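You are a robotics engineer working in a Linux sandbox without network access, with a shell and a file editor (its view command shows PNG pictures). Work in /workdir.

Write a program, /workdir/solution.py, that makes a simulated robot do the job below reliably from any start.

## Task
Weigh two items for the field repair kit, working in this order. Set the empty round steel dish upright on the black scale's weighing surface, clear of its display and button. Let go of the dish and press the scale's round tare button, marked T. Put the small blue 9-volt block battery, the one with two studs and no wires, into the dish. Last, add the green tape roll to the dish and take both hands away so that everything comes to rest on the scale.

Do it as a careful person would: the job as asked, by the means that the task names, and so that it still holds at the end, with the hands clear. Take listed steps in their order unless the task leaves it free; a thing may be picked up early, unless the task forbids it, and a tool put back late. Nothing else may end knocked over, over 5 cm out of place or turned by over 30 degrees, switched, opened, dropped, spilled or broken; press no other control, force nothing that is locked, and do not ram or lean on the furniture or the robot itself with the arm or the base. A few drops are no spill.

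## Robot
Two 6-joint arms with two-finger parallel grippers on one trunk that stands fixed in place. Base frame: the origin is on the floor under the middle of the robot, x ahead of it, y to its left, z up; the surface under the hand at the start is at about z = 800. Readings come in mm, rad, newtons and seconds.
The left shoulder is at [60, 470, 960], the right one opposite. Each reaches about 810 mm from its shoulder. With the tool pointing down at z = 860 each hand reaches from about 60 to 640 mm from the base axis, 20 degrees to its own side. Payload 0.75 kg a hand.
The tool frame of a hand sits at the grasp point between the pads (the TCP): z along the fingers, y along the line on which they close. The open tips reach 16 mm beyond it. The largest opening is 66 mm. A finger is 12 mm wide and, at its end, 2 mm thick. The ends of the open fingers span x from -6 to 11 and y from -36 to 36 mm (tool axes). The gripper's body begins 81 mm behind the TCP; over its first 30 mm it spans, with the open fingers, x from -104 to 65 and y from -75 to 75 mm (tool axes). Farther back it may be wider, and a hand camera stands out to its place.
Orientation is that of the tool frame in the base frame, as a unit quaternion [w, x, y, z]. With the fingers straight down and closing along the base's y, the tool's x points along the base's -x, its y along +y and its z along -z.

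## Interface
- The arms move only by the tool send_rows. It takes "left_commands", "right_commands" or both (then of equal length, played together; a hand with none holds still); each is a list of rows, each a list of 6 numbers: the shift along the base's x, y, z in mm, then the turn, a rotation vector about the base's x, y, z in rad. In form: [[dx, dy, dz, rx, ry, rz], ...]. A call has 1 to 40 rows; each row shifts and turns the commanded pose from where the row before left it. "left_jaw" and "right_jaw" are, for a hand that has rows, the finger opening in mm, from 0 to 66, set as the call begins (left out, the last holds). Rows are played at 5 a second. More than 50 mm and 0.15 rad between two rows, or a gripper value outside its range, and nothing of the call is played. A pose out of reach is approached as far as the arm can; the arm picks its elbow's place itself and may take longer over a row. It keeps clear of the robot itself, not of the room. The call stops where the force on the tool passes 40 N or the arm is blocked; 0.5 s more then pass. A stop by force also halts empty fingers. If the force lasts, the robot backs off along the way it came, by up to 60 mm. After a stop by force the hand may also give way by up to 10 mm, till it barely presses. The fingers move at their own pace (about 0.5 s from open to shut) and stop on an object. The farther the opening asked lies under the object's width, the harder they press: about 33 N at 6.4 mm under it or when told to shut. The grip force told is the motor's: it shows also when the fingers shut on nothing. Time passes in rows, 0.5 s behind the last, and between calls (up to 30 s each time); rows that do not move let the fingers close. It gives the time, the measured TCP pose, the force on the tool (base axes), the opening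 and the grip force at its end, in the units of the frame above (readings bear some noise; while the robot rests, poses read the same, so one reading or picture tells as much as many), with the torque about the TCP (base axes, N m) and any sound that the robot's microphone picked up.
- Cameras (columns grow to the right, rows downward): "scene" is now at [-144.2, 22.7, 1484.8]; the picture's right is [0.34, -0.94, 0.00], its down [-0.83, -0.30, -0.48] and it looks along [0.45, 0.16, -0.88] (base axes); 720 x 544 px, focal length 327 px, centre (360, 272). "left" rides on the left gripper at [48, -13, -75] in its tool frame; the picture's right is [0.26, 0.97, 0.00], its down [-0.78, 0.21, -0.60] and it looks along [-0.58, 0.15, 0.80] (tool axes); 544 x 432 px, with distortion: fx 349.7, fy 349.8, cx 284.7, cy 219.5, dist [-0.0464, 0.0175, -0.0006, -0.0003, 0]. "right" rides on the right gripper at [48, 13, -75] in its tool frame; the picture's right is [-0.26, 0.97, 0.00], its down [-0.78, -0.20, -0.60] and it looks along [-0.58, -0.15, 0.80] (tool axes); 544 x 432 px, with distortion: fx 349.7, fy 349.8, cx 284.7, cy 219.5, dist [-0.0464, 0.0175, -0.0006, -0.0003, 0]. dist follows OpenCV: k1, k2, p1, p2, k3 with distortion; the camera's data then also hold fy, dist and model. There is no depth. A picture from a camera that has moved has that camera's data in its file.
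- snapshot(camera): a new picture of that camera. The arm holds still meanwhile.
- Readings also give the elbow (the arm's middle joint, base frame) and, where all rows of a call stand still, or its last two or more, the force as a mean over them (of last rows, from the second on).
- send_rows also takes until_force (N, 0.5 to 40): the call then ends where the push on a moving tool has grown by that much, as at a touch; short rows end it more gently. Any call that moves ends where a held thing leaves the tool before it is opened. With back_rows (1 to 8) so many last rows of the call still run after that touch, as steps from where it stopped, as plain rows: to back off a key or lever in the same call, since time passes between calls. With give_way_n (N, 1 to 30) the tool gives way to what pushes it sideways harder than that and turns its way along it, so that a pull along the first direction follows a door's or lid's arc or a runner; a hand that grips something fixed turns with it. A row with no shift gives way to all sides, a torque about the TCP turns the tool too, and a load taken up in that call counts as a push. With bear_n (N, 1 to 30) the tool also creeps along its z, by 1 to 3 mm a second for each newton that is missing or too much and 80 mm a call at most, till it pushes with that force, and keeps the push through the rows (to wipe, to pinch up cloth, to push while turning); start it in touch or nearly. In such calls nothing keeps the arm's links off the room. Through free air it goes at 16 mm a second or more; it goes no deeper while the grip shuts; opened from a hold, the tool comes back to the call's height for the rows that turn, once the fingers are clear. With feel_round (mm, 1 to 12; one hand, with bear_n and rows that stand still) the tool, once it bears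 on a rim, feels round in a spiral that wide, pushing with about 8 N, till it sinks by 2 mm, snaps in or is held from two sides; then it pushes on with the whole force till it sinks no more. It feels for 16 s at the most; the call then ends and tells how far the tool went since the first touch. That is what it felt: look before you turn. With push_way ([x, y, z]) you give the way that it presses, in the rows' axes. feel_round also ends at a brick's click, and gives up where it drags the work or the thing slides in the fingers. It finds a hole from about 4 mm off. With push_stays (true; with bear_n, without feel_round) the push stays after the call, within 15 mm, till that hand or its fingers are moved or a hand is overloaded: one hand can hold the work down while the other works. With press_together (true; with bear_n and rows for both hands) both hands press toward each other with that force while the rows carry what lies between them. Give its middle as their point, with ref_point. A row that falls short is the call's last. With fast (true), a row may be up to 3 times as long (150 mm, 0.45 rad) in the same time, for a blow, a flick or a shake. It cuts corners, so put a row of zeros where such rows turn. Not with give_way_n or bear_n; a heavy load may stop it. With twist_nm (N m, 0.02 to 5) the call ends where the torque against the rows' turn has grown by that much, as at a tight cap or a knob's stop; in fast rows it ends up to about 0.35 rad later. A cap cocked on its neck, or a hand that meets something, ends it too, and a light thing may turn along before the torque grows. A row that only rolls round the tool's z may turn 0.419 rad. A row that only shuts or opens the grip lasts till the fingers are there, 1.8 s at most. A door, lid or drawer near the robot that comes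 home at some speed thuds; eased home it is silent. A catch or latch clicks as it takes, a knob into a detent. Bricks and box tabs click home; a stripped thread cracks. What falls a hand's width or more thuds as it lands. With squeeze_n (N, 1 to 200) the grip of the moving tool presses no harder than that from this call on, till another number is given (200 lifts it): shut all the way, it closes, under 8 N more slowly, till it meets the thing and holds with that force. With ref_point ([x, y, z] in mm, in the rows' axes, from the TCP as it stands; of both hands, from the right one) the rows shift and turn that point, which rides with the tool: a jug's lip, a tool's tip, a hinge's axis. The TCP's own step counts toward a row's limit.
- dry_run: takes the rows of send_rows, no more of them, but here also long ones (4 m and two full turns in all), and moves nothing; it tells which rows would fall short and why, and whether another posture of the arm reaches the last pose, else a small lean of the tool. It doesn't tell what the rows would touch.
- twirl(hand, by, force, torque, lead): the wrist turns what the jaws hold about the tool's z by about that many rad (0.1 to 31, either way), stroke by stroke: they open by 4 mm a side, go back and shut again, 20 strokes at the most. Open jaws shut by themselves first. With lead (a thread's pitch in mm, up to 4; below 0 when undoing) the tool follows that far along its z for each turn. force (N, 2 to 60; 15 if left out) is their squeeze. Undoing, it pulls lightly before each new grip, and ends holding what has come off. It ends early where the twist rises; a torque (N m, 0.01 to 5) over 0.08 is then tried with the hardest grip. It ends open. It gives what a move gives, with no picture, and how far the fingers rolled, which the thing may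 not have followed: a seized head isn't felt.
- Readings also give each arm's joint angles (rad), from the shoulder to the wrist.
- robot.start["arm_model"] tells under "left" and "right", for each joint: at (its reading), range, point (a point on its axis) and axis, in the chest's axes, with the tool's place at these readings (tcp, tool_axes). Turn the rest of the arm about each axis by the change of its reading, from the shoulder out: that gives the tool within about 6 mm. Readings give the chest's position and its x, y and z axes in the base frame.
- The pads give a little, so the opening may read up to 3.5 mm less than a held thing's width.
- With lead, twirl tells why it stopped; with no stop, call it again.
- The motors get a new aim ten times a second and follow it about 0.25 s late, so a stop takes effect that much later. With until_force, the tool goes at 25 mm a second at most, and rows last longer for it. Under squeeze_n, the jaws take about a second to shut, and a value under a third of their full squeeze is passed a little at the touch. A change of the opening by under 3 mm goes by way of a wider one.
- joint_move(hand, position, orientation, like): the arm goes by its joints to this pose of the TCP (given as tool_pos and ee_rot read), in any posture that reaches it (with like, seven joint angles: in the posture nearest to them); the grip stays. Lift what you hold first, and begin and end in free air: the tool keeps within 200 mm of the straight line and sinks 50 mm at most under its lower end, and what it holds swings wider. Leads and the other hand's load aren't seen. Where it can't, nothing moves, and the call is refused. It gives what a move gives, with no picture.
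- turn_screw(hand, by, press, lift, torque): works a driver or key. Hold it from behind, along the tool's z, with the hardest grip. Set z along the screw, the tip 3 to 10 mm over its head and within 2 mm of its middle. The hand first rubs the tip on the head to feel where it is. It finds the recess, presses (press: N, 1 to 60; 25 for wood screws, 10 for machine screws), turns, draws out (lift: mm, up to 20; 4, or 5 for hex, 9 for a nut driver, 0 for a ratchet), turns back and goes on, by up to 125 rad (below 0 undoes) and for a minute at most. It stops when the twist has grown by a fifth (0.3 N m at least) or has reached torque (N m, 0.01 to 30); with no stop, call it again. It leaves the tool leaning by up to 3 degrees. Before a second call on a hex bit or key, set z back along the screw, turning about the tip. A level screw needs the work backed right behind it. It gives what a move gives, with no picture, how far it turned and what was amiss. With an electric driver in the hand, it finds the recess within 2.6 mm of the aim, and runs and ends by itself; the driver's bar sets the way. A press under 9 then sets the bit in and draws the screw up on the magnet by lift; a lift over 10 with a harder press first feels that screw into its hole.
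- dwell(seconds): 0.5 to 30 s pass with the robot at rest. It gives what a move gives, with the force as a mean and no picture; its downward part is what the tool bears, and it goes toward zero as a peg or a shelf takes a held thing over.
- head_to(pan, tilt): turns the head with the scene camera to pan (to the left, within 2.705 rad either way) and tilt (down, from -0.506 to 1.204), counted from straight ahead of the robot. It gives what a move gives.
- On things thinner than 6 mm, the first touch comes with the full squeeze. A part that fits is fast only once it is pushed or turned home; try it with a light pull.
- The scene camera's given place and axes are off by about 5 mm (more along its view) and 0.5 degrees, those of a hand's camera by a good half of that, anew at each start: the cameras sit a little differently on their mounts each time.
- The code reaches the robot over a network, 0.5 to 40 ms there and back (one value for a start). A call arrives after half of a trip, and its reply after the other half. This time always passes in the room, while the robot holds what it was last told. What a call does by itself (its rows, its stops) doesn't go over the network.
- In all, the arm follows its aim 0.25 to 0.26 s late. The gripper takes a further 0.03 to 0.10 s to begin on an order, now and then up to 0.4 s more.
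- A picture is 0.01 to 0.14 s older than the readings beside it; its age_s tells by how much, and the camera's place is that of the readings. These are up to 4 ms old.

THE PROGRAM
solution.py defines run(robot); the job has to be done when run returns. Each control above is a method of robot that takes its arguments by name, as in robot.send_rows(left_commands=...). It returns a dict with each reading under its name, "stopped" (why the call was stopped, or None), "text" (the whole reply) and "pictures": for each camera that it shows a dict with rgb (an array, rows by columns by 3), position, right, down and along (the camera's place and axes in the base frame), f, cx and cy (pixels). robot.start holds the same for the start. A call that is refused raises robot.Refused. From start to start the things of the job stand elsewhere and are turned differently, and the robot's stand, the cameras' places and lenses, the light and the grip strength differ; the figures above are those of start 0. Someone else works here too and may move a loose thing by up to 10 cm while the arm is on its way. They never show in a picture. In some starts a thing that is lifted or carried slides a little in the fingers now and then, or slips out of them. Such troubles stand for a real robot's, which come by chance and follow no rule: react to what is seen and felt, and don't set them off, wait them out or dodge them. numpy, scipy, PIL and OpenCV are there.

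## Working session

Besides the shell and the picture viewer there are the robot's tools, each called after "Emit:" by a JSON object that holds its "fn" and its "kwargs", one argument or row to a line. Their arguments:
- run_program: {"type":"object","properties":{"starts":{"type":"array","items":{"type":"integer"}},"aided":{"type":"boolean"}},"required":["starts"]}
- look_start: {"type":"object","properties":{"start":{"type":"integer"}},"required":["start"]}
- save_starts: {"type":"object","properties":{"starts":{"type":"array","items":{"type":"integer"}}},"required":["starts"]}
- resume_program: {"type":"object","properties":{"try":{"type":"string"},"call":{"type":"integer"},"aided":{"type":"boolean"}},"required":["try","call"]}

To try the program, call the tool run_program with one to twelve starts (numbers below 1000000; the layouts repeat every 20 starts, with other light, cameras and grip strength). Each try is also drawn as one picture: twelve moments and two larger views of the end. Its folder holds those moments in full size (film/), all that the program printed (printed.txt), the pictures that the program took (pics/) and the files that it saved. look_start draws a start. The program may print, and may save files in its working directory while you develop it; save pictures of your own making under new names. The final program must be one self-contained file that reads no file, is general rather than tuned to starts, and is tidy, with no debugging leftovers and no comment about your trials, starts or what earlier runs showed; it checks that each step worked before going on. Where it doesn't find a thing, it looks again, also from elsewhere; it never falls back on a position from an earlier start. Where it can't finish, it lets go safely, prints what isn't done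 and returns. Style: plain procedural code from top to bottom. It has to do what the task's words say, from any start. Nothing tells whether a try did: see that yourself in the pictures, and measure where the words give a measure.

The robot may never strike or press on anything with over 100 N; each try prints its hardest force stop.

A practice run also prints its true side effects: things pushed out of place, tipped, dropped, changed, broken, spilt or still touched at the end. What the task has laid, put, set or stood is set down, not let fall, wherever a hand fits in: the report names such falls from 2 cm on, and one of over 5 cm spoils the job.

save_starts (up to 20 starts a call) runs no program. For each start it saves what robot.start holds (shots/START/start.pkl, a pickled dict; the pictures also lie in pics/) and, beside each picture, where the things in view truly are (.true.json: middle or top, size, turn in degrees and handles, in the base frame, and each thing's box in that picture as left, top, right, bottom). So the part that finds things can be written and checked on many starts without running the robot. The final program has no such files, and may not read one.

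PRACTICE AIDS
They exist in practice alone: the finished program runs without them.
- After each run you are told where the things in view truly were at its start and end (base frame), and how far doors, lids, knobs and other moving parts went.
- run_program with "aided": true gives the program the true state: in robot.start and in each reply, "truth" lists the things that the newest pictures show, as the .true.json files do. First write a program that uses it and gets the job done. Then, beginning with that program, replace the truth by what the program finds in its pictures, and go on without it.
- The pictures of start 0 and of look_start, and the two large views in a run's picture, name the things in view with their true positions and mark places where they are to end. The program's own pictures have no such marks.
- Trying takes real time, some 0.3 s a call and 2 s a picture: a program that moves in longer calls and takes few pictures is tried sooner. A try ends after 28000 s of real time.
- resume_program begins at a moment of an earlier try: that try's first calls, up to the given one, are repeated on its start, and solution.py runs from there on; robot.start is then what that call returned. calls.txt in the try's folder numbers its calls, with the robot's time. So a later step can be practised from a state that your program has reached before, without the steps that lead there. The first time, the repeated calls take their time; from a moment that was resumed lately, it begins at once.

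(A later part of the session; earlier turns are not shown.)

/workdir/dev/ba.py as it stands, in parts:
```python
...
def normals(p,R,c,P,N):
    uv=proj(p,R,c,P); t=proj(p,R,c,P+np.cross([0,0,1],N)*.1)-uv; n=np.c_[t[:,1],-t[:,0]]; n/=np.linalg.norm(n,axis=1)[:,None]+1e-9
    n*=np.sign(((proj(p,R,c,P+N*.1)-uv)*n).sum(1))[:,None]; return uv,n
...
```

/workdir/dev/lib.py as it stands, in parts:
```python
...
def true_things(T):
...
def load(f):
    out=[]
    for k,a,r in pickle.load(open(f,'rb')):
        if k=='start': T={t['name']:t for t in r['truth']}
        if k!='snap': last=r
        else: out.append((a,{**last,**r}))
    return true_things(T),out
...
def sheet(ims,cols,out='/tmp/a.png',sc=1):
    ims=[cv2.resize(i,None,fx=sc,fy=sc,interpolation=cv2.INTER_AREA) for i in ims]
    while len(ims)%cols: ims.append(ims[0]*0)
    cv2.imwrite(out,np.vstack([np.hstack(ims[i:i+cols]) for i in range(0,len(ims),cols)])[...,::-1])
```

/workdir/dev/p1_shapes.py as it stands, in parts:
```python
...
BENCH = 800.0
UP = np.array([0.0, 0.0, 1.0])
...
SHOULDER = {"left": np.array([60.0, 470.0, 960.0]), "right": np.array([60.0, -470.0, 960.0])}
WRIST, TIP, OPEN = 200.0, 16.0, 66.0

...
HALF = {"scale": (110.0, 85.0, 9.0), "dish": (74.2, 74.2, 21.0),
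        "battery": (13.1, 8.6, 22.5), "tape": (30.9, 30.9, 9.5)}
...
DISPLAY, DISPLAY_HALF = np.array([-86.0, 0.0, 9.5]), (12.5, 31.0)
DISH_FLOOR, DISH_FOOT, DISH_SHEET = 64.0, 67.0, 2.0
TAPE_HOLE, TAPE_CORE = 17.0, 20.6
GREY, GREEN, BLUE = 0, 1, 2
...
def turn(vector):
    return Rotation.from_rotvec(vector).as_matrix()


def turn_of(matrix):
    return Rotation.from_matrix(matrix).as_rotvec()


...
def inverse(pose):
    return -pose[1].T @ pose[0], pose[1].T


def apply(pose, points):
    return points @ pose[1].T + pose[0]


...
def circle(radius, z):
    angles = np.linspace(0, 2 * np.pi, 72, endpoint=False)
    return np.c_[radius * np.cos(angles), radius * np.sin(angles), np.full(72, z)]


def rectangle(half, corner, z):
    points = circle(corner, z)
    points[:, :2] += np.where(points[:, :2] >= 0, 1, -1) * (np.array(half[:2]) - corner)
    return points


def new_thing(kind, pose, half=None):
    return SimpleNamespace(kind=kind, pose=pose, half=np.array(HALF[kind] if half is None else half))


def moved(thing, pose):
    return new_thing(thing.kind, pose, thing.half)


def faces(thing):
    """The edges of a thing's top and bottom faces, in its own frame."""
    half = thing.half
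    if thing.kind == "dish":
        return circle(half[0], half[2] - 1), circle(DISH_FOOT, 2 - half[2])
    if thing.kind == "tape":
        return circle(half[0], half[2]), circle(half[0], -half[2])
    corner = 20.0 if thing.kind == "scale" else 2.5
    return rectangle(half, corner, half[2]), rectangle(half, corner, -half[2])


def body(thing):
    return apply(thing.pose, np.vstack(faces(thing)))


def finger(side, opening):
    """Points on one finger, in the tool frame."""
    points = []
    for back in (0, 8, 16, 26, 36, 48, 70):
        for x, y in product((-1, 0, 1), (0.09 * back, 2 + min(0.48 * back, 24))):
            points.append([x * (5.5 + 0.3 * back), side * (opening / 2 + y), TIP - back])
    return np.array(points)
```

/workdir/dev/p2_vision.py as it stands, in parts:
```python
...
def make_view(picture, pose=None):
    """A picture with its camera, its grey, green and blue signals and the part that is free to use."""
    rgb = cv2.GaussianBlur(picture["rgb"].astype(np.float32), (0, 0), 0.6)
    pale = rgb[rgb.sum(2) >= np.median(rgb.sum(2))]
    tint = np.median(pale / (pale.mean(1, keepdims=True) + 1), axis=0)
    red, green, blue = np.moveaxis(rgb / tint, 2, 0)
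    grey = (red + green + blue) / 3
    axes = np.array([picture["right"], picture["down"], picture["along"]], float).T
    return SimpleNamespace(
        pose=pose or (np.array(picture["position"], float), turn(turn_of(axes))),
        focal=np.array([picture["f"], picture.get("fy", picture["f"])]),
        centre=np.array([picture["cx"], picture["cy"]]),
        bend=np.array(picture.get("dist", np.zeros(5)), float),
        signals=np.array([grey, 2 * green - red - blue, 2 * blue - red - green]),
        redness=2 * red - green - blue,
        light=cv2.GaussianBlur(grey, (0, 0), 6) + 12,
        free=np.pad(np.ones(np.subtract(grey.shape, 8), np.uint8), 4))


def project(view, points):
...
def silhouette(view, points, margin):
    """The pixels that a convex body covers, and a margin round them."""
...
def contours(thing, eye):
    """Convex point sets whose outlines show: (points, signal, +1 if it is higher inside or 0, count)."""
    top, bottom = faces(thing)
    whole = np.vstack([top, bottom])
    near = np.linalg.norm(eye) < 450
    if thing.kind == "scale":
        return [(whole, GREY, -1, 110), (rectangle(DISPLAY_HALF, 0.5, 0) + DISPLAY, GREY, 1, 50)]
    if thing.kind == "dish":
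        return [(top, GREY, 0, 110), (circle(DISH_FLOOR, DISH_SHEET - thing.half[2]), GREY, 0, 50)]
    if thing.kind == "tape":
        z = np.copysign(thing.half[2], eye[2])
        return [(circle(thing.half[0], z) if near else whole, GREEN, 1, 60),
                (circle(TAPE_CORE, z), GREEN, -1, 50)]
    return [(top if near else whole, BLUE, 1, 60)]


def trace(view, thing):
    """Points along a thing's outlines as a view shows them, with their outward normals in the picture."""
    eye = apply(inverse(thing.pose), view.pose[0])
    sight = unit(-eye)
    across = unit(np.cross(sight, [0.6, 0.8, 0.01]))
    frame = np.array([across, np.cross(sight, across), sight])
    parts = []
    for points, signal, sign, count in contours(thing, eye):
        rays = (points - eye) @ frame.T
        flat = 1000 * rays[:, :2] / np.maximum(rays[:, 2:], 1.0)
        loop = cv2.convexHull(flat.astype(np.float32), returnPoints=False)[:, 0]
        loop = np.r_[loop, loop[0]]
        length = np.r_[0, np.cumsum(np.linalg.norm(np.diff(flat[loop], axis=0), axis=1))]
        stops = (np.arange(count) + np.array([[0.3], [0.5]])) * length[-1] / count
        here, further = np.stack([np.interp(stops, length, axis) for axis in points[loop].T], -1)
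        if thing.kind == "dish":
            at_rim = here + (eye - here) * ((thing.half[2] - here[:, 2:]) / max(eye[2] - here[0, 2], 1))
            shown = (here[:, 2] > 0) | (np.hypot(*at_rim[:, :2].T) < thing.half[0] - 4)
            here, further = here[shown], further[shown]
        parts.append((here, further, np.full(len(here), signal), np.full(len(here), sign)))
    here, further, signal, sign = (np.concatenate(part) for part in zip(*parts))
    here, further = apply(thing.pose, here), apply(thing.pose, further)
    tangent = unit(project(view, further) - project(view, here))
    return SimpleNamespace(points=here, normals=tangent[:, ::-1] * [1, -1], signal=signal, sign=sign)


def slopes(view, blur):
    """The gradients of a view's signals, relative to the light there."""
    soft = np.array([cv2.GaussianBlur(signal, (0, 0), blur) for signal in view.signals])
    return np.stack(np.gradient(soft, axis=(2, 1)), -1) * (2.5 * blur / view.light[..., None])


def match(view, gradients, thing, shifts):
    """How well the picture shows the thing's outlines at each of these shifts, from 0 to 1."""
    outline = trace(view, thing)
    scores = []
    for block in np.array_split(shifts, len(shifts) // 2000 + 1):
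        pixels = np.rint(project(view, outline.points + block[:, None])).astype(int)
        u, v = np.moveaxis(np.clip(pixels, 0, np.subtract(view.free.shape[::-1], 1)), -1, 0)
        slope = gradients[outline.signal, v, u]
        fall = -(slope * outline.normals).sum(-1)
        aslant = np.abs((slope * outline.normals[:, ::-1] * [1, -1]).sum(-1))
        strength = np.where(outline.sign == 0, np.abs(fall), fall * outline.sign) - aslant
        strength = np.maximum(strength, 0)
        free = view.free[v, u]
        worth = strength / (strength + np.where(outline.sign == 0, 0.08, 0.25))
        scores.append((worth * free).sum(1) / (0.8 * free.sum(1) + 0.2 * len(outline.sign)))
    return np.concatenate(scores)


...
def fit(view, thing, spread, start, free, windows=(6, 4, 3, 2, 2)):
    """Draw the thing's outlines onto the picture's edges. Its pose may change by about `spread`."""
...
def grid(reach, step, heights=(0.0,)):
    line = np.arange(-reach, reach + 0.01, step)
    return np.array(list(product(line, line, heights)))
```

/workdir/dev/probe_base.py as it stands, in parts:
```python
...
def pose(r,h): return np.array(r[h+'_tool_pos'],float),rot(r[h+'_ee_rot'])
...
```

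View /tmp/a.png

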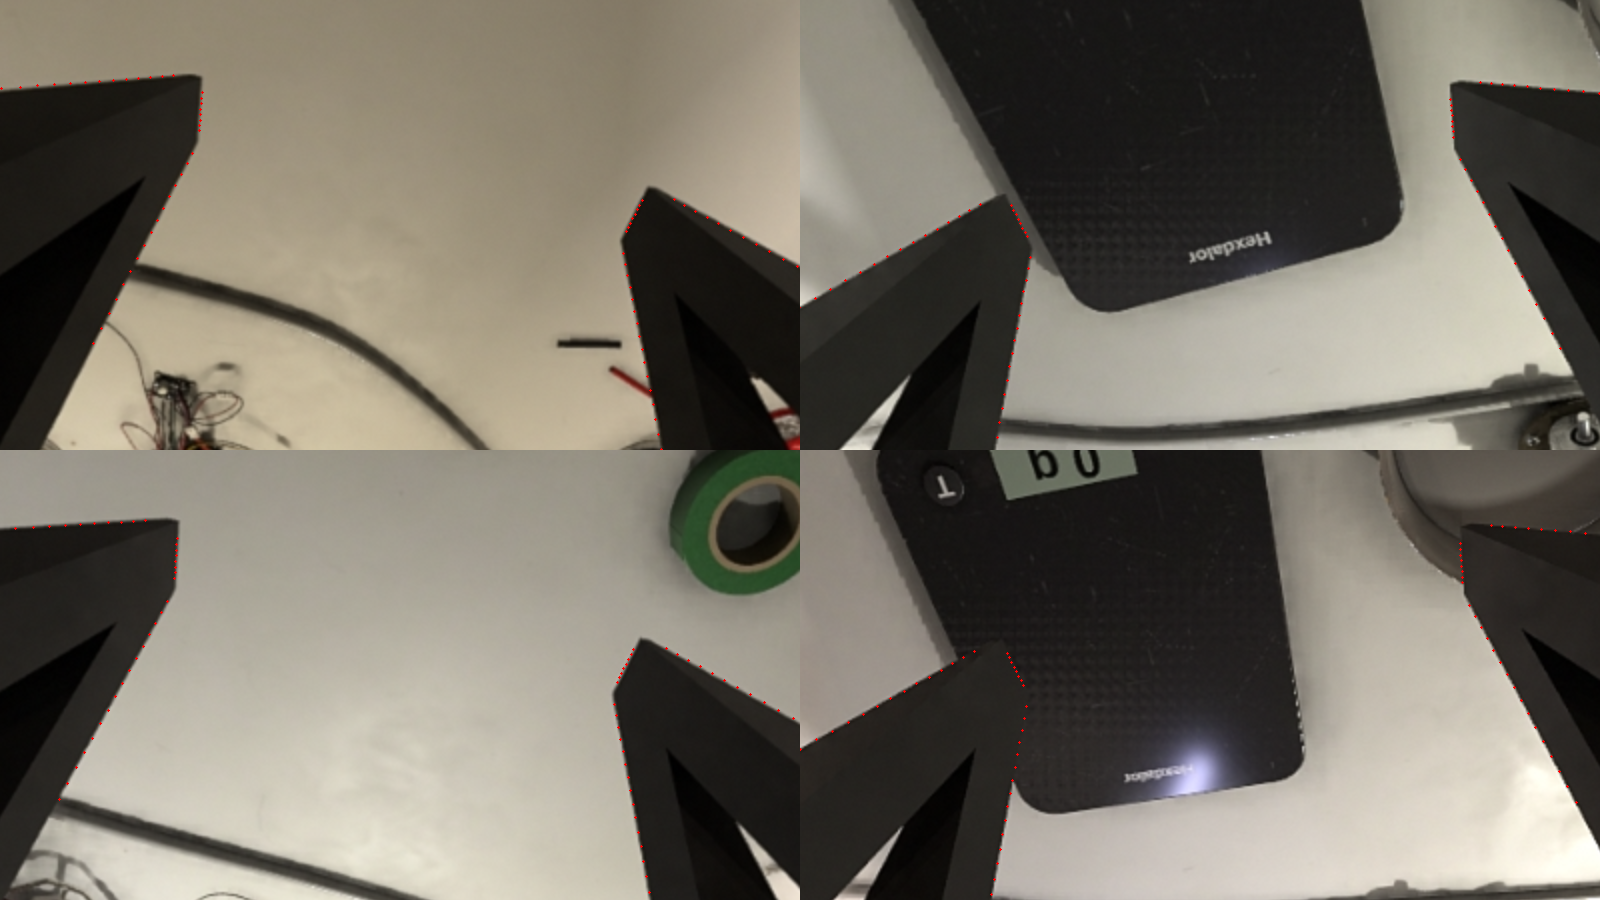

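```bash
cd /workdir; python3 - <<'EOF'
s=open('dev/p1_shapes.py').read()
s=s.replace('WRIST, TIP, OPEN = 200.0, 16.0, 66.0','WRIST, TIP, PAD, OPEN = 200.0, 17.6, 2.0, 66.0')
s=s.replace('DISH_FLOOR, DISH_FOOT, DISH_SHEET = 64.0, 67.0, 2.0','DISH_FLOOR, DISH_FOOT, DISH_SHEET = 64.0, 66.0, 2.0')
a=s.index('def finger(');
s=s[:a]+'''def finger(side, opening, back=(0, 8, 16, 26, 36, 48, 70)):
    """Points on a finger in the tool frame: its four edges, at these distances back from the tip."""
    back = np.array(back, float)
    spans = (-2.15 - 0.36 * back, 7.5 + 0.2 * back + 0.4 * np.maximum(back - 36, 0))
    depths = (0.1 * back, 2.7 + 0.433 * np.minimum(back, 52))
    return np.array([np.c_[x, side * (opening / 2 + y), TIP - back] for x, y in product(spans, depths)])


'''
open('dev/p1_shapes.py','w').write(s)
s=open('dev/p2_vision.py').read()
s=s.replace('''        return [(whole, GREY, -1, 110), (rectangle(DISPLAY_HALF, 0.5, 0) + DISPLAY, GREY, 1, 50)]''','''        plate = np.vstack([top, top - 4 * UP])
        return [(plate, GREY, -1, 110), (rectangle(DISPLAY_HALF, 0.5, 0) + DISPLAY, GREY, 1, 50)]''')
s=s.replace('''        return [(top, GREY, 0, 110), (circle(DISH_FLOOR, DISH_SHEET - thing.half[2]), GREY, 0, 50)]''','''        return [(top, GREY, 0, 110)] + ([] if near else [(whole, GREY, 0, 60)])''')
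a=s.index('        if thing.kind == "dish":\n            at_rim'); b=s.index('        parts.append((here')
s=s[:a]+s[b:]
open('dev/p2_vision.py','w').write(s)
EOF
cat > dev/p3_scene.py <<'EOF'
# ---------------------------------------------------------------- finding things from the head

def on_plane(view, pixels, height):
    rays = np.c_[(pixels - view.centre) / view.focal, np.ones(len(pixels))] @ view.pose[1].T
    return view.pose[0] + rays * ((height - view.pose[0][2]) / rays[:, 2:])


def in_range(points):
    distances = [np.linalg.norm((points - shoulder)[..., :2], axis=-1) for shoulder in SHOULDER.values()]
    return (np.minimum(*distances) < 760) & (points[..., 0] > 150)


def support(things, kind, points):
    """The height of what a thing of this kind would rest on at these points."""
    heights = np.full(points.shape[:-1], BENCH)
    if kind != "scale" and "scale" in things:
        scale = things["scale"]
        over = (np.abs(apply(inverse(scale.pose), points))[..., :2] < scale.half[:2]).all(-1)
        heights[over] = scale.pose[0][2] + scale.half[2]
    if kind in ("battery", "tape") and "dish" in things:
        dish = things["dish"]
        over = np.linalg.norm((points - dish.pose[0])[..., :2], axis=-1) < DISH_FOOT
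        heights[over] = dish.pose[0][2] - dish.half[2] + DISH_SHEET
    return heights


def postures(kind):
    """The ways in which a thing can rest on a level surface at z = 0."""
    a, b, c = HALF[kind]
    yaws = [turn(yaw * UP) for yaw in np.arange(0, np.pi, np.pi / 12)]
    if kind == "scale":
        return [new_thing(kind, (c * UP, turn(yaw * UP))) for yaw in np.arange(0, 2 * np.pi, np.pi / 36)]
    if kind == "battery":
        return [new_thing(kind, (half[2] * UP, yaw), half)
                for half in ((a, b, c), (c, a, b), (c, b, a)) for yaw in yaws]
    flat = [new_thing(kind, (c * UP, np.eye(3)))]
    if kind == "tape":
        return flat + [new_thing(kind, (a * UP, yaw @ turn([np.pi / 2, 0, 0]))) for yaw in yaws]
    return flat


def patches(view, kind):
    """Where the picture has a patch of about the right colour and size: a display, blue or green."""
    grey = view.signals[GREY]
    if kind == "scale":
        ground = cv2.morphologyEx(grey, cv2.MORPH_OPEN, np.ones((17, 17), np.uint8))
        mask, sizes = (grey > 2 * ground + 10) & (ground < 0.4 * np.percentile(grey, 80)), (500, 2500)
    elif kind == "battery":
        mask, sizes = view.signals[BLUE] > 0.55 * grey + 8, (200, 3200)
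    else:
        mask, sizes = view.signals[GREEN] > 0.45 * grey + 8, (400, 5000)
    if kind != "scale":
        mask = cv2.morphologyEx(mask.astype(np.uint8), cv2.MORPH_CLOSE, np.ones((3, 3), np.uint8))
    _, _, stats, middles = cv2.connectedComponentsWithStats(mask.astype(np.uint8))
    points = on_plane(view, middles[1:], BENCH + 22)
    depths = apply(inverse(view.pose), points)[:, 2]
    areas = stats[1:, cv2.CC_STAT_AREA] * (depths / view.focal[0]) ** 2
    return points[in_range(points) & (depths > 0) & (areas > sizes[0]) & (areas < sizes[1])]


def has_wires(view, thing):
    """Whether red leads run from a thing, as they do from the battery packs."""
    around = silhouette(view, body(thing), 9) > 0
    red = view.redness > 0.5 * view.signals[GREY] + 10
    return (around & red).sum() >= 3


def search(view, things, kind):
    """The best match for a thing in a picture of the scene camera, or None."""
    gradients = slopes(view, 1.3)
    if kind == "dish":
        seeds, offsets = np.zeros((1, 3)), grid(1250, 3.5)
        offsets = offsets[in_range(offsets)]
    else:
        seeds, offsets = patches(view, kind), grid(9, 3) if kind == "scale" else grid(24, 2.4)
    best = None
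    for seed in seeds:
        trials = []
        for posture in postures(kind):
            middle = seed - posture.pose[1] @ DISPLAY if kind == "scale" else seed
            places = middle + offsets
            places[:, 2] = support(things, kind, places) + posture.pose[0][2]
            guess = moved(posture, (places[len(places) // 2], posture.pose[1]))
            scores = match(view, gradients, guess, places - guess.pose[0])
            trials.append((scores.max(), moved(posture, (places[scores.argmax()], posture.pose[1]))))
        score, guess = max(trials, key=lambda trial: trial[0])
        found = fit(view, guess, np.array([5, 5, 1e-3, 1e-5, 1e-5, 0.1]), np.zeros(6), view.free, (2, 2, 2))
        found.score = score
        if DEBUG: print('      cand',kind,found.pose[0],found.half,'sc %.2f q %.2f'%(score,found.quality),has_wires(view,found))
        if kind == "battery" and has_wires(view, found):
            continue
        if best is None or score > best.score:
            best = found
    return best


EOF
cat > /tmp/t.py <<'EOF'
exec(open('/workdir/dev/lib.py').read())
import time
DEBUG=len(sys.argv)>1
for i in (range(20) if not DEBUG else map(int,sys.argv[1:])):
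    st=pickle.load(open(f'shots/{i}/start.pkl','rb')); T=true_things(json.load(open(f'shots/{i}/pics/000_scene.true.json'))['things'])
    v=make_view(st['pictures']['scene']); th={}; o=f'{i:2d}'; t0=time.time()
    for k in HALF:
        f=search(v,th,k)
        if f is None: o+=f' | {k} NONE'; continue
        th[k]=f; y=np.degrees(turn_of(f.pose[1]@T[k].pose[1].T))[2]
        o+=f' | {k[:2]} {f.pose[0]-T[k].pose[0]} {(y+90)%180-90 if k=="battery" else y if k=="scale" else 0:.0f} s{f.score:.2f} q{f.quality:.2f}'
    print(o,'%.1fs'%(time.time()-t0))
EOF
python3 /tmp/t.py; python3 /tmp/t.py 15 3
```

```text
 0 | sc [ 1.6  9.  -0. ] 0 s0.63 q0.98 | di [ 3.6 10.1  0. ] 0 s0.57 q0.85 | ba [ 277.6 -705.3  -13.9] -25 s0.44 q0.52 | ta [-0.1 10.4 21.4] 0 s0.32 q0.71 12.1s
 1 | sc [ 11.3 -10.8   0. ] -1 s0.63 q0.96 | di [ 245.6 -171.4   -0. ] 0 s0.59 q0.66 | battery NONE | ta [16.5  0.2 -0. ] 0 s0.48 q0.95 12.0s
 2 | sc [-13.3   0.4  -0. ] 0 s0.60 q0.96 | di [-14.6  -0.8  -0. ] 0 s0.53 q0.86 | ba [ 323.5 -694.3  -13.9] 81 s0.49 q0.73 | ta [ 74.3 551.7  21.4] 0 s0.11 q0.24 12.4s
 3 | sc [1.9 8.4 0. ] 0 s0.62 q0.96 | di [ 4.4 10.4  0. ] 0 s0.56 q0.82 | ba [ 101.2 -476.9    8.6] -72 s0.44 q0.88 | ta [ 3.8 13.   0. ] 0 s0.37 q0.95 13.6s
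 4 | sc [ 8.8 -3.5  0. ] 0 s0.63 q0.99 | di [ 9.2 -0.7  0. ] 0 s0.63 q0.78 | ba [ 296.9 -612.9  -13.9] -21 s0.46 q0.57 | ta [ 8.9  1.9 -0. ] 0 s0.46 q0.91 14.3s
 5 | sc [-7.7  7.  -0. ] 0 s0.58 q0.94 | di [ 285.  -158.4    0. ] 0 s0.52 q0.60 | ba [ 286.7 -726.5  -13.9] -56 s0.46 q0.52 | ta [-9.8  3.  21.4] 0 s0.30 q0.72 16.1s
 6 | sc [ 9.1  6.6 -0. ] -0 s0.62 q0.97 | di [11.6  7.3  0. ] 0 s0.55 q0.88 | ba [13.5  9.1 -0. ] 3 s0.47 q0.97 | ta [13.4 10.2  0. ] 0 s0.33 q0.89 13.9s
 7 | sc [ 1.   1.8 -0. ] 0 s0.59 q0.93 | di [ 1.6 -1.4 -0. ] 0 s0.54 q0.86 | ba [ 394.7 -511.6  -13.9] -60 s0.46 q0.57 | ta [ 2.1 -2.3 -0. ] 0 s0.39 q0.94 15.2s
 8 | sc [-1.1  6.6 -0. ] 0 s0.61 q0.97 | di [371.3 263.1  -0. ] 0 s0.51 q0.62 | ba [ 2.8 15.4 -0. ] 0 s0.39 q0.89 | ta [-1.5 11.9 -0. ] 0 s0.48 q0.94 14.2s
 9 | sc [12.  -1.7 -0. ] -0 s0.63 q0.95 | di [277.7 436.2  -0. ] 0 s0.52 q0.43 | ba [ 271.3 -571.5  -13.9] -44 s0.44 q0.62 | ta [13.9 -1.9 -0. ] 0 s0.45 q0.90 16.1s
10 | sc [6.  1.2 0. ] -0 s0.65 q0.98 | di [7.5 3.6 0. ] 0 s0.58 q0.84 | ba [ 338.1 -651.3  -13.9] 62 s0.50 q0.58 | ta [ 6.4  7.4 -0. ] 0 s0.45 q0.90 19.6s
11 | sc [ 1.5 -0.5 -0. ] 0 s0.62 q0.97 | di [ 1.1 -0.6  0. ] 0 s0.58 q0.84 | ba [ 296.8 -639.8  -13.9] 37 s0.46 q0.55 | ta [ 0.   0.7 -0. ] 0 s0.42 q0.94 16.0s
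12 | sc [5.5 4.9 0. ] 0 s0.62 q0.98 | di [8.6 8.7 0. ] 0 s0.55 q0.79 | ba [ 353.9 -706.4  -13.9] -62 s0.51 q0.65 | ta [ 6.1 11.6 21.4] 0 s0.32 q0.72 13.3s
13 | sc [ 2.9 -4.1 -0. ] -0 s0.64 q0.99 | di [ 6.1 -3.8  0. ] 0 s0.64 q0.87 | ba [ 405.7 -744.7  -13.9] 35 s0.46 q0.63 | ta [-9.1 -8.1 21.4] 0 s0.24 q0.50 16.1s
14 | sc [13.5 -5.   0. ] -0 s0.63 q0.97 | di [250.7 670.1   0. ] 0 s0.57 q0.48 | ba [ 411.6 -681.2  -13.9] -61 s0.54 q0.62 | ta [16.5  2.  -0. ] 0 s0.44 q0.92 11.8s
15 | sc [3.7 7.9 0. ] 0 s0.63 q0.98 | di [ 3.2 10.   0. ] 0 s0.50 q0.80 | ba [ 1.1 15.7  0. ] 2 s0.51 q0.89 | ta [ 3.1 16.6 -0. ] 0 s0.47 q0.91 11.6s
16 | sc [ 0.8  5.4 -0. ] -0 s0.56 q0.95 | di [3.5 7.6 0. ] 0 s0.49 q0.83 | ba [-0.   8.4 -0. ] -2 s0.45 q0.82 | ta [-1.6  9.  21.4] 0 s0.21 q0.59 15.9s
17 | sc [ 8.5  2.3 -0. ] 0 s0.61 q0.95 | di [7.2 1.7 0. ] 0 s0.56 q0.84 | ba [9.1 5.3 0. ] -5 s0.35 q0.63 | ta [ 5.8  2.5 -0. ] 0 s0.45 q0.88 17.3s
18 | sc [ 3.2  8.1 -0. ] -1 s0.60 q0.99 | di [ 6.6  8.3 -0. ] 0 s0.58 q0.85 | ba [ 357.4 -729.   -13.9] -13 s0.46 q0.50 | ta [ 7.5  9.6 -0. ] 0 s0.35 q0.95 15.6s
19 | sc [-7.7  3.8 -0. ] 0 s0.56 q0.92 | di [-77.7 -38.1  -0. ] 0 s0.55 q0.50 | ba [  83.4 -258.3   18. ] 88 s0.47 q0.95 | ta [-10.1   0.6  21.4] 0 s0.24 q0.66 15.5s
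      cand scale [625.8 870.2 809. ] [110.  85.   9.] sc 0.18 q 0.32 True
      cand scale [676.1 794.5 809. ] [110.  85.   9.] sc 0.18 q 0.27 True
      cand scale [679.8  29.8 809. ] [110.  85.   9.] sc 0.18 q 0.32 True
      cand scale [730.8 171.2 809. ] [110.  85.   9.] sc 0.24 q 0.51 True
      cand scale [ 663.2 -228.2  809. ] [110.  85.   9.] sc 0.15 q 0.30 True
      cand scale [103.3 796.5 809. ] [110.  85.   9.] sc 0.21 q 0.29 False
      cand scale [106.3 630.2 809. ] [110.  85.   9.] sc 0.21 q 0.32 False
      cand scale [315.7 448.7 809. ] [110.  85.   9.] sc 0.24 q 0.31 True
      cand scale [383.7 -42.1 809. ] [110.  85.   9.] sc 0.63 q 0.98 False
      cand dish [328.2 170.  821. ] [74.2 74.2 21. ] sc 0.50 q 0.80 False
      cand battery [ 409.2 1148.4  822.5] [13.1  8.6 22.5] sc 0.33 q 0.72 True
      cand battery [ 665.1 -285.3  808.6] [22.5 13.1  8.6] sc 0.47 q 0.60 False
      cand battery [251.1 449.7 822.5] [13.1  8.6 22.5] sc 0.51 q 0.89 False
      cand tape [557.7 935.8 809.5] [30.9 30.9  9.5] sc 0.11 q 0.22 False
      cand tape [ 282.9 1067.8  830.9] [30.9 30.9  9.5] sc 0.12 q 0.25 True
      cand tape [457.1 447.6 809.5] [30.9 30.9  9.5] sc 0.47 q 0.91 True
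      cand tape [ 644.1 -329.1  830.9] [30.9 30.9  9.5] sc 0.10 q 0.25 True
15 | sc [3.7 7.9 0. ] 0 s0.63 q0.98 | di [ 3.2 10.   0. ] 0 s0.50 q0.80 | ba [ 1.1 15.7  0. ] 2 s0.51 q0.89 | ta [ 3.1 16.6 -0. ] 0 s0.47 q0.91 13.6s
      cand scale [627.1 803.1 809. ] [110.  85.   9.] sc 0.20 q 0.43 True
      cand scale [ 463.8 1200.7  809. ] [110.  85.   9.] sc 0.27 q 0.42 True
      cand scale [742.  297.7 809. ] [110.  85.   9.] sc 0.21 q 0.50 True
      cand scale [668.6  74.3 809. ] [110.  85.   9.] sc 0.23 q 0.43 True
      cand scale [672.3  37.7 809. ] [110.  85.   9.] sc 0.28 q 0.49 True
      cand scale [604.4  16.7 809. ] [110.  85.   9.] sc 0.32 q 0.41 True
      cand scale [ 315.9 1158.6  809. ] [110.  85.   9.] sc 0.25 q 0.38 True
      cand scale [ 177.6 1024.7  809. ] [110.  85.   9.] sc 0.17 q 0.29 True
      cand scale [607.  -61.7 809. ] [110.  85.   9.] sc 0.33 q 0.39 False
      cand scale [702.8  32.3 809. ] [110.  85.   9.] sc 0.30 q 0.45 True
      cand scale [ 742.5 -278.8  809. ] [110.  85.   9.] sc 0.21 q 0.39 True
      cand scale [703.4 -69.5 809. ] [110.  85.   9.] sc 0.27 q 0.47 False
      cand scale [632.1 -78.  809. ] [110.  85.   9.] sc 0.17 q 0.36 False
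      cand scale [ 733.4 -299.5  809. ] [110.  85.   9.] sc 0.19 q 0.32 True
      cand scale [362.5 322.6 809. ] [110.  85.   9.] sc 0.12 q 0.22 False
      cand scale [381.9 -41.6 809. ] [110.  85.   9.] sc 0.62 q 0.96 False
      cand scale [ 459.7 -679.1  809. ] [110.  85.   9.] sc 0.21 q 0.25 False
      cand dish [409.4 157.4 821. ] [74.2 74.2 21. ] sc 0.56 q 0.82 False
      cand battery [ 411.4 1132.4  822.5] [13.1  8.6 22.5] sc 0.33 q 0.75 True
      cand battery [ 642.3 -291.5  808.6] [22.5 13.1  8.6] sc 0.35 q 0.52 False
      cand battery [327.2 432.2 822.5] [13.1  8.6 22.5] sc 0.39 q 0.87 False
      cand battery [426.2 -59.9 831.1] [22.5  8.6 13.1] sc 0.44 q 0.88 False
      cand tape [566.7 930.7 809.5] [30.9 30.9  9.5] sc 0.12 q 0.22 False
      cand tape [ 277.1 1062.5  830.9] [30.9 30.9  9.5] sc 0.27 q 0.54 True
      cand tape [412.8 383.  809.5] [30.9 30.9  9.5] sc 0.37 q 0.95 False
 3 | sc [1.9 8.4 0. ] 0 s0.62 q0.96 | di [ 4.4 10.4  0. ] 0 s0.56 q0.82 | ba [ 101.2 -476.9    8.6] -72 s0.44 q0.88 | ta [ 3.8 13.   0. ] 0 s0.37 q0.95 15.8s
```

```bash
cd /workdir; cat > /tmp/t.py <<'EOF'
exec(open('/workdir/dev/lib.py').read())
rows=[[],[],[],[],[]]
for i in (0,1,2,5,6,8,9,14,18,19):
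    st=pickle.load(open(f'shots/{i}/start.pkl','rb')); T=true_things(json.load(open(f'shots/{i}/pics/000_scene.true.json'))['things'])
    p=st['pictures']['scene']; v=make_view(p)
    for r,(c,w) in zip(rows,((T['battery'].pose[0],20),(np.array([690,-345,808.]),20),(T['tape'].pose[0],20),(T['dish'].pose[0],48))):
        u=project(v,c); r.append(cv2.resize(cv2.getRectSubPix(p['rgb'],(2*w,2*w),tuple(np.round(u))),(160,160),interpolation=cv2.INTER_CUBIC))
sheet(sum(rows,[]),10)
EOF
python3 /tmp/t.py
```

```text
(no output)
```

View /tmp/a.png

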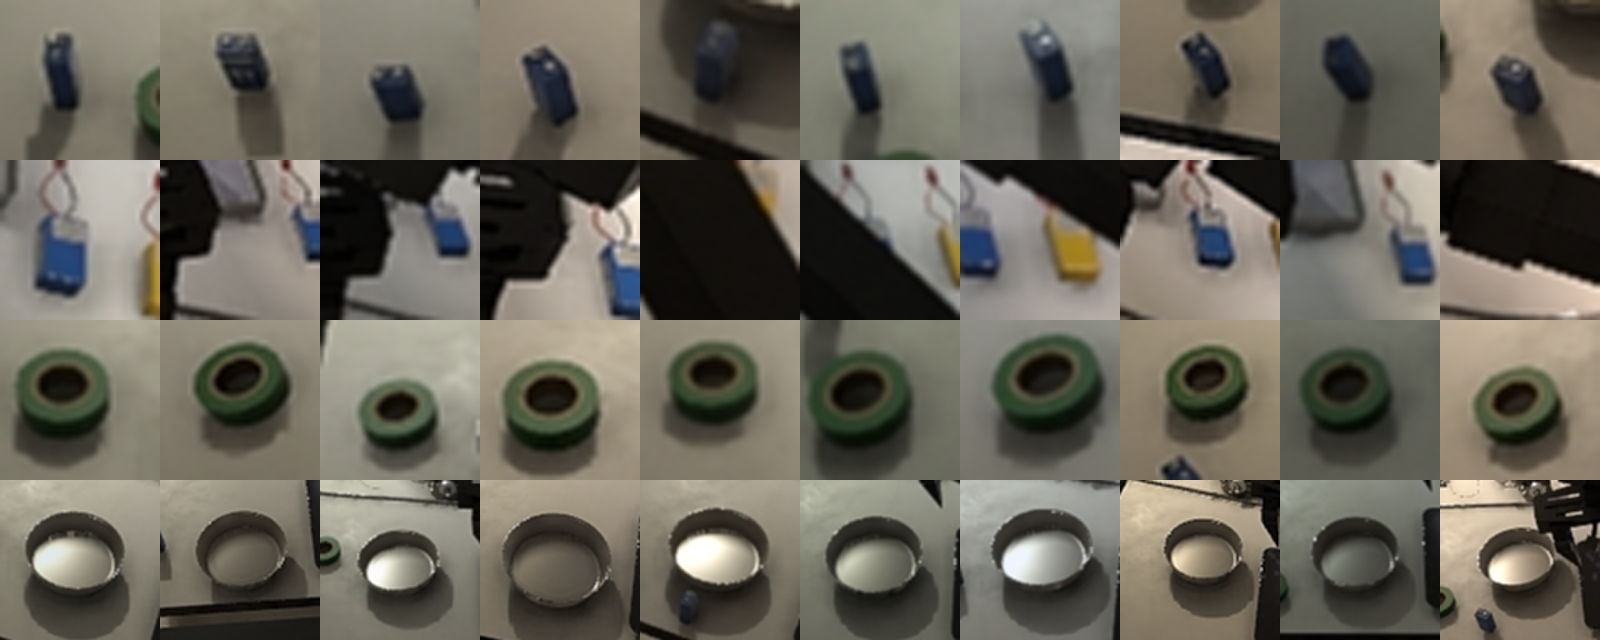

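```bash
cd /workdir; python3 - <<'EOF'
s=open('dev/p2_vision.py').read()
a=s.index('        slope = gradients[outline.signal, v, u]'); b=s.index('        scores.append((worth')
s=s[:a]+'''        slope = gradients[outline.signal, v, u]
        fall = -(slope[..., 0] * outline.normals[:, 0] + slope[..., 1] * outline.normals[:, 1])
        power = slope[..., 0] ** 2 + slope[..., 1] ** 2
        either = (2 * fall ** 2 - power) / (power + 0.08 ** 2)
        worth = np.where(outline.sign == 0, either, outline.sign * fall ** 3 / (power + 0.2 ** 2) ** 1.5)
        free = view.free[v, u]
'''+s[b:]
s=s.replace("redness=2 * red - green - blue,","colours=np.array([red, green, blue]),")
open('dev/p2_vision.py','w').write(s)
s=open('dev/p3_scene.py').read()
a=s.index('def patches(')
s=s[:a]+'''def candidates(view, things, kind, gradients):
    """Places worth a closer search: a pale patch in a dark one, a ring, a blue or a green patch."""
    grey, (red, green, blue) = view.signals[GREY], view.colours
    if kind == "dish":
        places = grid(1200, 5)
        places = places[in_range(places)]
        places[:, 2] = support(things, kind, places) + HALF[kind][2]
        guess = new_thing(kind, (places.mean(0), np.eye(3)))
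        scores = match(view, gradients, guess, places - guess.pose[0])
        peaks = []
        for _ in range(5):
            peaks.append(places[scores.argmax()])
            scores[np.linalg.norm(places - peaks[-1], axis=1) < 25] = -1
        return peaks
    if kind == "scale":
        ground = cv2.morphologyEx(grey, cv2.MORPH_OPEN, np.ones((17, 17), np.uint8))
        mask, sizes = (grey > 2 * ground + 10) & (ground < 0.4 * np.percentile(grey, 80)), (500, 2500)
    elif kind == "battery":
        mask, sizes = (blue - red > 0.25 * grey + 3) & (green > red), (150, 3200)
    else:
        mask, sizes = (green - red > 0.15 * grey + 3) & (green - blue > 0.15 * grey + 3), (300, 5000)
    if kind != "scale":
        mask = cv2.morphologyEx(mask.astype(np.uint8), cv2.MORPH_CLOSE, np.ones((5, 5), np.uint8))
    _, _, stats, middles = cv2.connectedComponentsWithStats(mask.astype(np.uint8))
    points = on_plane(view, middles[1:], BENCH + 22)
    depths = apply(inverse(view.pose), points)[:, 2]
    areas = stats[1:, cv2.CC_STAT_AREA] * (depths / view.focal[0]) ** 2
    return points[in_range(points) & (depths > 0) & (areas > sizes[0]) & (areas < sizes[1])]


def has_wires(view, thing):
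    """Whether red leads run from a thing, as they do from the battery packs."""
    red, green, blue = view.colours
    around = silhouette(view, thing.pose[0] + circle(70, -thing.half[2]), 0) > 0
    return (around & (red - np.maximum(green, blue) > 0.25 * red + 8)).sum() >= 3


def search(view, things, kind):
    """The best match for a thing in a picture of the scene camera, or None."""
    gradients = slopes(view, 1.2)
    offsets = grid(9, 3) if kind in ("scale", "dish") else grid(24, 2.4)
    best, best_score = None, 0.1
    for seed in candidates(view, things, kind, gradients):
        trials = []
        for posture in postures(kind):
            places = seed + offsets - (posture.pose[1] @ DISPLAY if kind == "scale" else 0)
            places[:, 2] = support(things, kind, places) + posture.pose[0][2]
            guess = moved(posture, (places.mean(0), posture.pose[1]))
            scores = match(view, gradients, guess, places - guess.pose[0])
            trials.append((scores.max(), moved(posture, (places[scores.argmax()], posture.pose[1]))))
        score, guess = max(trials, key=lambda trial: trial[0])
        found = fit(view, guess, np.array([5, 5, 1e-3, 1e-5, 1e-5, 0.1]), np.zeros(6), view.free, (2, 2, 2))
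        found.score = score
        CANDS.append((kind,found,has_wires(view,found)))
        if score > best_score and not (kind == "battery" and has_wires(view, found)):
            best, best_score = found, score
    return best


'''
open('dev/p3_scene.py','w').write(s)
EOF
cat > dev/t_scene.py <<'EOF'
exec(open('/workdir/dev/lib.py').read())
import time
for i in (range(20) if len(sys.argv)<2 else map(int,sys.argv[1:])):
    st=pickle.load(open(f'shots/{i}/start.pkl','rb')); T=true_things(json.load(open(f'shots/{i}/pics/000_scene.true.json'))['things'])
    v=make_view(st['pictures']['scene']); th={}; o=f'{i:2d}'; t0=time.time()
    for k in HALF:
        CANDS=[]
        f=search(v,th,k)
        if f is None: o+=f' | {k} NONE'; continue
        th[k]=f; y=np.degrees(turn_of(f.pose[1]@T[k].pose[1].T))[2]
        oth=[(c.score,w) for _,c,w in CANDS if np.linalg.norm(c.pose[0]-f.pose[0])>30]
        o+=f' | {k[:2]} {np.round(f.pose[0]-T[k].pose[0]).astype(int).tolist()} {(y+90)%180-90 if k=="battery" else y if k=="scale" else 0:.0f} s{f.score:.2f} q{f.quality:.2f} ({max([s for s,w in oth if not (w and k=="battery")]+[0]):.2f})'
    print(o,'%.1fs'%(time.time()-t0))
EOF
python3 dev/t_scene.py
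```

```text
 0 | sc [2, 9, 0] 0 s0.73 q0.98 (0.28) | di [4, 10, 0] 0 s0.84 q0.85 (0.59) | ba [302, -712, -14] -23 s0.47 q0.57 (0.34) | ta [3, 12, 0] 0 s0.34 q0.94 (0.14) 11.5s
 1 | sc [11, -11, 0] -1 s0.73 q0.96 (0.48) | di [15, -5, 0] 0 s0.83 q0.86 (0.58) | ba [330, -618, -14] 86 s0.53 q0.58 (0.15) | ta [17, 0, 0] 0 s0.47 q0.95 (0.19) 11.5s
 2 | sc [-13, 0, 0] 0 s0.70 q0.96 (0.41) | di [-15, -1, 0] 0 s0.81 q0.87 (0.64) | ba [320, -693, -14] 81 s0.55 q0.65 (0.28) | ta [-205, 697, 21] 0 s0.13 q0.28 (0.12) 11.0s
 3 | sc [2, 8, 0] 0 s0.71 q0.96 (0.31) | di [4, 11, 0] 0 s0.83 q0.84 (0.62) | ba [320, -712, -14] 3 s0.39 q0.41 (0.35) | ta [4, 13, 0] 0 s0.34 q0.95 (0.24) 14.2s
 4 | sc [9, -3, 0] 0 s0.73 q0.99 (0.30) | di [9, -1, 0] 0 s0.81 q0.81 (0.54) | ba [297, -613, -14] -21 s0.51 q0.60 (0.27) | ta [9, 2, 0] 0 s0.42 q0.91 (0.18) 12.7s
 5 | sc [-8, 7, 0] 0 s0.66 q0.94 (0.46) | di [-6, 5, 0] 0 s0.82 q0.82 (0.55) | ba [286, -728, -14] -60 s0.48 q0.52 (0.47) | ta [-6, 4, 0] 0 s0.32 q0.89 (0.20) 13.6s
 6 | sc [9, 7, 0] -0 s0.70 q0.97 (0.32) | di [12, 8, 0] 0 s0.84 q0.86 (0.53) | ba [13, 9, 0] 3 s0.49 q0.97 (0.00) | ta [14, 10, 0] 0 s0.30 q0.88 (0.15) 8.2s
 7 | sc [1, 2, 0] 0 s0.68 q0.93 (0.47) | di [2, -1, 0] 0 s0.84 q0.86 (0.50) | ba [395, -512, -14] -60 s0.49 q0.57 (0.28) | ta [2, -2, 0] 0 s0.39 q0.94 (0.00) 9.0s
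 8 | sc [-1, 7, 0] 0 s0.70 q0.97 (0.50) | di [1, 10, 0] 0 s0.83 q0.87 (0.61) | ba [9, 19, -9] 7 s0.37 q0.91 (0.32) | ta [-2, 12, 0] 0 s0.47 q0.94 (0.14) 9.5s
 9 | sc [12, -2, 0] -0 s0.73 q0.95 (0.49) | di [13, -2, 0] 0 s0.81 q0.85 (0.55) | ba [272, -571, -14] -45 s0.49 q0.58 (0.20) | ta [14, -2, 0] 0 s0.41 q0.90 (0.05) 10.0s
10 | sc [6, 1, 0] -0 s0.76 q0.98 (0.43) | di [8, 4, 0] 0 s0.86 q0.84 (0.63) | ba [338, -651, -14] 62 s0.56 q0.59 (0.27) | ta [6, 7, 0] 0 s0.43 q0.90 (0.21) 11.4s
11 | sc [1, -1, 0] 0 s0.72 q0.97 (0.32) | di [1, 0, 0] 0 s0.82 q0.86 (0.64) | ba [297, -640, -14] 36 s0.47 q0.58 (0.35) | ta [0, 1, 0] 0 s0.35 q0.94 (0.16) 10.3s
12 | sc [5, 5, 0] 0 s0.72 q0.98 (0.35) | di [8, 9, 0] 0 s0.84 q0.78 (0.63) | ba [357, -708, -14] -63 s0.59 q0.68 (0.55) | ta [11, 14, 0] 0 s0.30 q0.84 (0.19) 9.0s
13 | sc [3, -4, 0] -0 s0.75 q0.99 (0.37) | di [6, -4, 0] 0 s0.81 q0.88 (0.49) | ba [406, -742, -14] 36 s0.50 q0.53 (0.42) | ta [6, -5, 0] 0 s0.34 q0.93 (0.00) 13.9s
14 | sc [14, -5, 0] -0 s0.74 q0.97 (0.37) | di [19, -2, 0] 0 s0.82 q0.86 (0.63) | ba [421, -682, -14] -59 s0.62 q0.61 (0.55) | ta [17, 2, 0] 0 s0.40 q0.91 (0.18) 13.0s
15 | sc [4, 8, 0] 0 s0.72 q0.98 (0.28) | di [3, 10, 0] 0 s0.85 q0.82 (0.63) | ba [1, 15, 0] 2 s0.58 q0.86 (0.51) | ta [3, 17, 0] 0 s0.45 q0.91 (0.10) 10.9s
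16 | sc [1, 5, 0] -0 s0.64 q0.95 (0.35) | di [4, 8, 0] 0 s0.84 q0.81 (0.64) | ba [151, -442, 9] -51 s0.50 q0.82 (0.46) | ta [-198, 806, 21] 0 s0.17 q0.30 (0.14) 16.0s
17 | sc [8, 2, 0] 0 s0.71 q0.95 (0.49) | di [7, 2, 0] 0 s0.80 q0.84 (0.54) | ba [12, -368, 4] -59 s0.28 q0.64 (0.27) | ta [6, 2, 0] 0 s0.40 q0.89 (0.11) 15.7s
18 | sc [3, 8, 0] -1 s0.69 q0.99 (0.35) | di [7, 8, 0] 0 s0.83 q0.84 (0.58) | ba [357, -730, -14] -15 s0.49 q0.52 (0.27) | ta [8, 10, 0] 0 s0.34 q0.95 (0.14) 15.1s
19 | sc [-8, 4, 0] 0 s0.65 q0.91 (0.33) | di [-59, -17, 0] 0 s0.72 q0.60 (0.70) | ba [1, 4, 0] -24 s0.24 q0.70 (0.00) | ta [-5, 1, 0] 0 s0.24 q0.86 (0.09) 16.1s
```

```bash
cd /workdir; cat > /tmp/t.py <<'EOF'
exec(open('/workdir/dev/lib.py').read())
rows=[[],[],[],[]]
for i in (0,1,2,4,5,8,12,14,16,17):
    st=pickle.load(open(f'shots/{i}/start.pkl','rb')); T=true_things(json.load(open(f'shots/{i}/pics/000_scene.true.json'))['things'])
    p=st['pictures']['scene']; v=make_view(p); r,g,b=v.colours; grey=v.signals[0]
    m=np.clip(np.dstack([(r-np.maximum(g,b))/(r+20)*3,(g-np.maximum(r,b))/(g+10)*3,np.minimum(b-r,4*(g-r))/(b+10)*2])*255,0,255).astype('u1')
    o=''
    for row,(c,w) in zip(rows,((T['battery'].pose[0],20),(np.array([700,-345,808.]),32),(T['tape'].pose[0],20),(T['scale'].pose[0],48))):
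        u=project(v,c); row.append(cv2.resize(cv2.getRectSubPix(m,(2*w,2*w),tuple(np.round(u))),(160,160),interpolation=cv2.INTER_NEAREST))
        o+=str(v.colours[:,int(u[1]),int(u[0])].round())+str(row[-1].max((0,1)))
    print(i,o)
sheet(sum(rows,[]),10)
EOF
python3 /tmp/t.py
```

```text
0 [78. 81. 87.][ 41 226 232][126. 126. 130.][255   7 255][64. 62. 49.][ 94 255   7][35. 35. 42.][50 73 51]
1 [39. 44. 50.][  7  18 178][117. 120. 130.][198  12 255][62. 73. 58.][ 83 255  28][31. 31. 36.][74 61 99]
2 [57. 62. 77.][  5  16 228][124. 127. 136.][108  42 255][16. 12.  5.][ 84 217  30][40. 42. 56.][49 61 98]
4 [16. 20. 34.][ 25  77 210][69. 69. 72.][255  15 255][50. 51. 41.][ 81 255  16][26. 26. 29.][45 70 69]
5 [26. 35. 56.][ 21   7 230][16. 15. 14.][255  31 255][27. 25. 20.][128 255   7][45. 45. 47.][53 71 49]
8 [117. 118. 116.][ 10 135 214][112. 112. 117.][136 106 255][30. 28. 21.][ 93 255   5][25. 25. 29.][25 81 66]
12 [19. 25. 38.][ 20  73 220][ 99. 103. 115.][126  28 255][71. 83. 62.][ 94 245   0][27. 27. 32.][42 72 52]
14 [73. 72. 69.][ 47   6 211][49. 60. 79.][251  39 255][72. 81. 61.][116 232 172][27. 24. 26.][63 61 22]
16 [18. 24. 38.][ 46  11 226][15. 14. 14.][255  25  39][19. 19. 17.][ 79 255  24][52. 54. 72.][53 63 73]
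17 [24. 30. 46.][ 39  10 211][16. 15. 14.][205  58 238][39. 35. 26.][119 249   3][37. 36. 43.][54 63 46]
```

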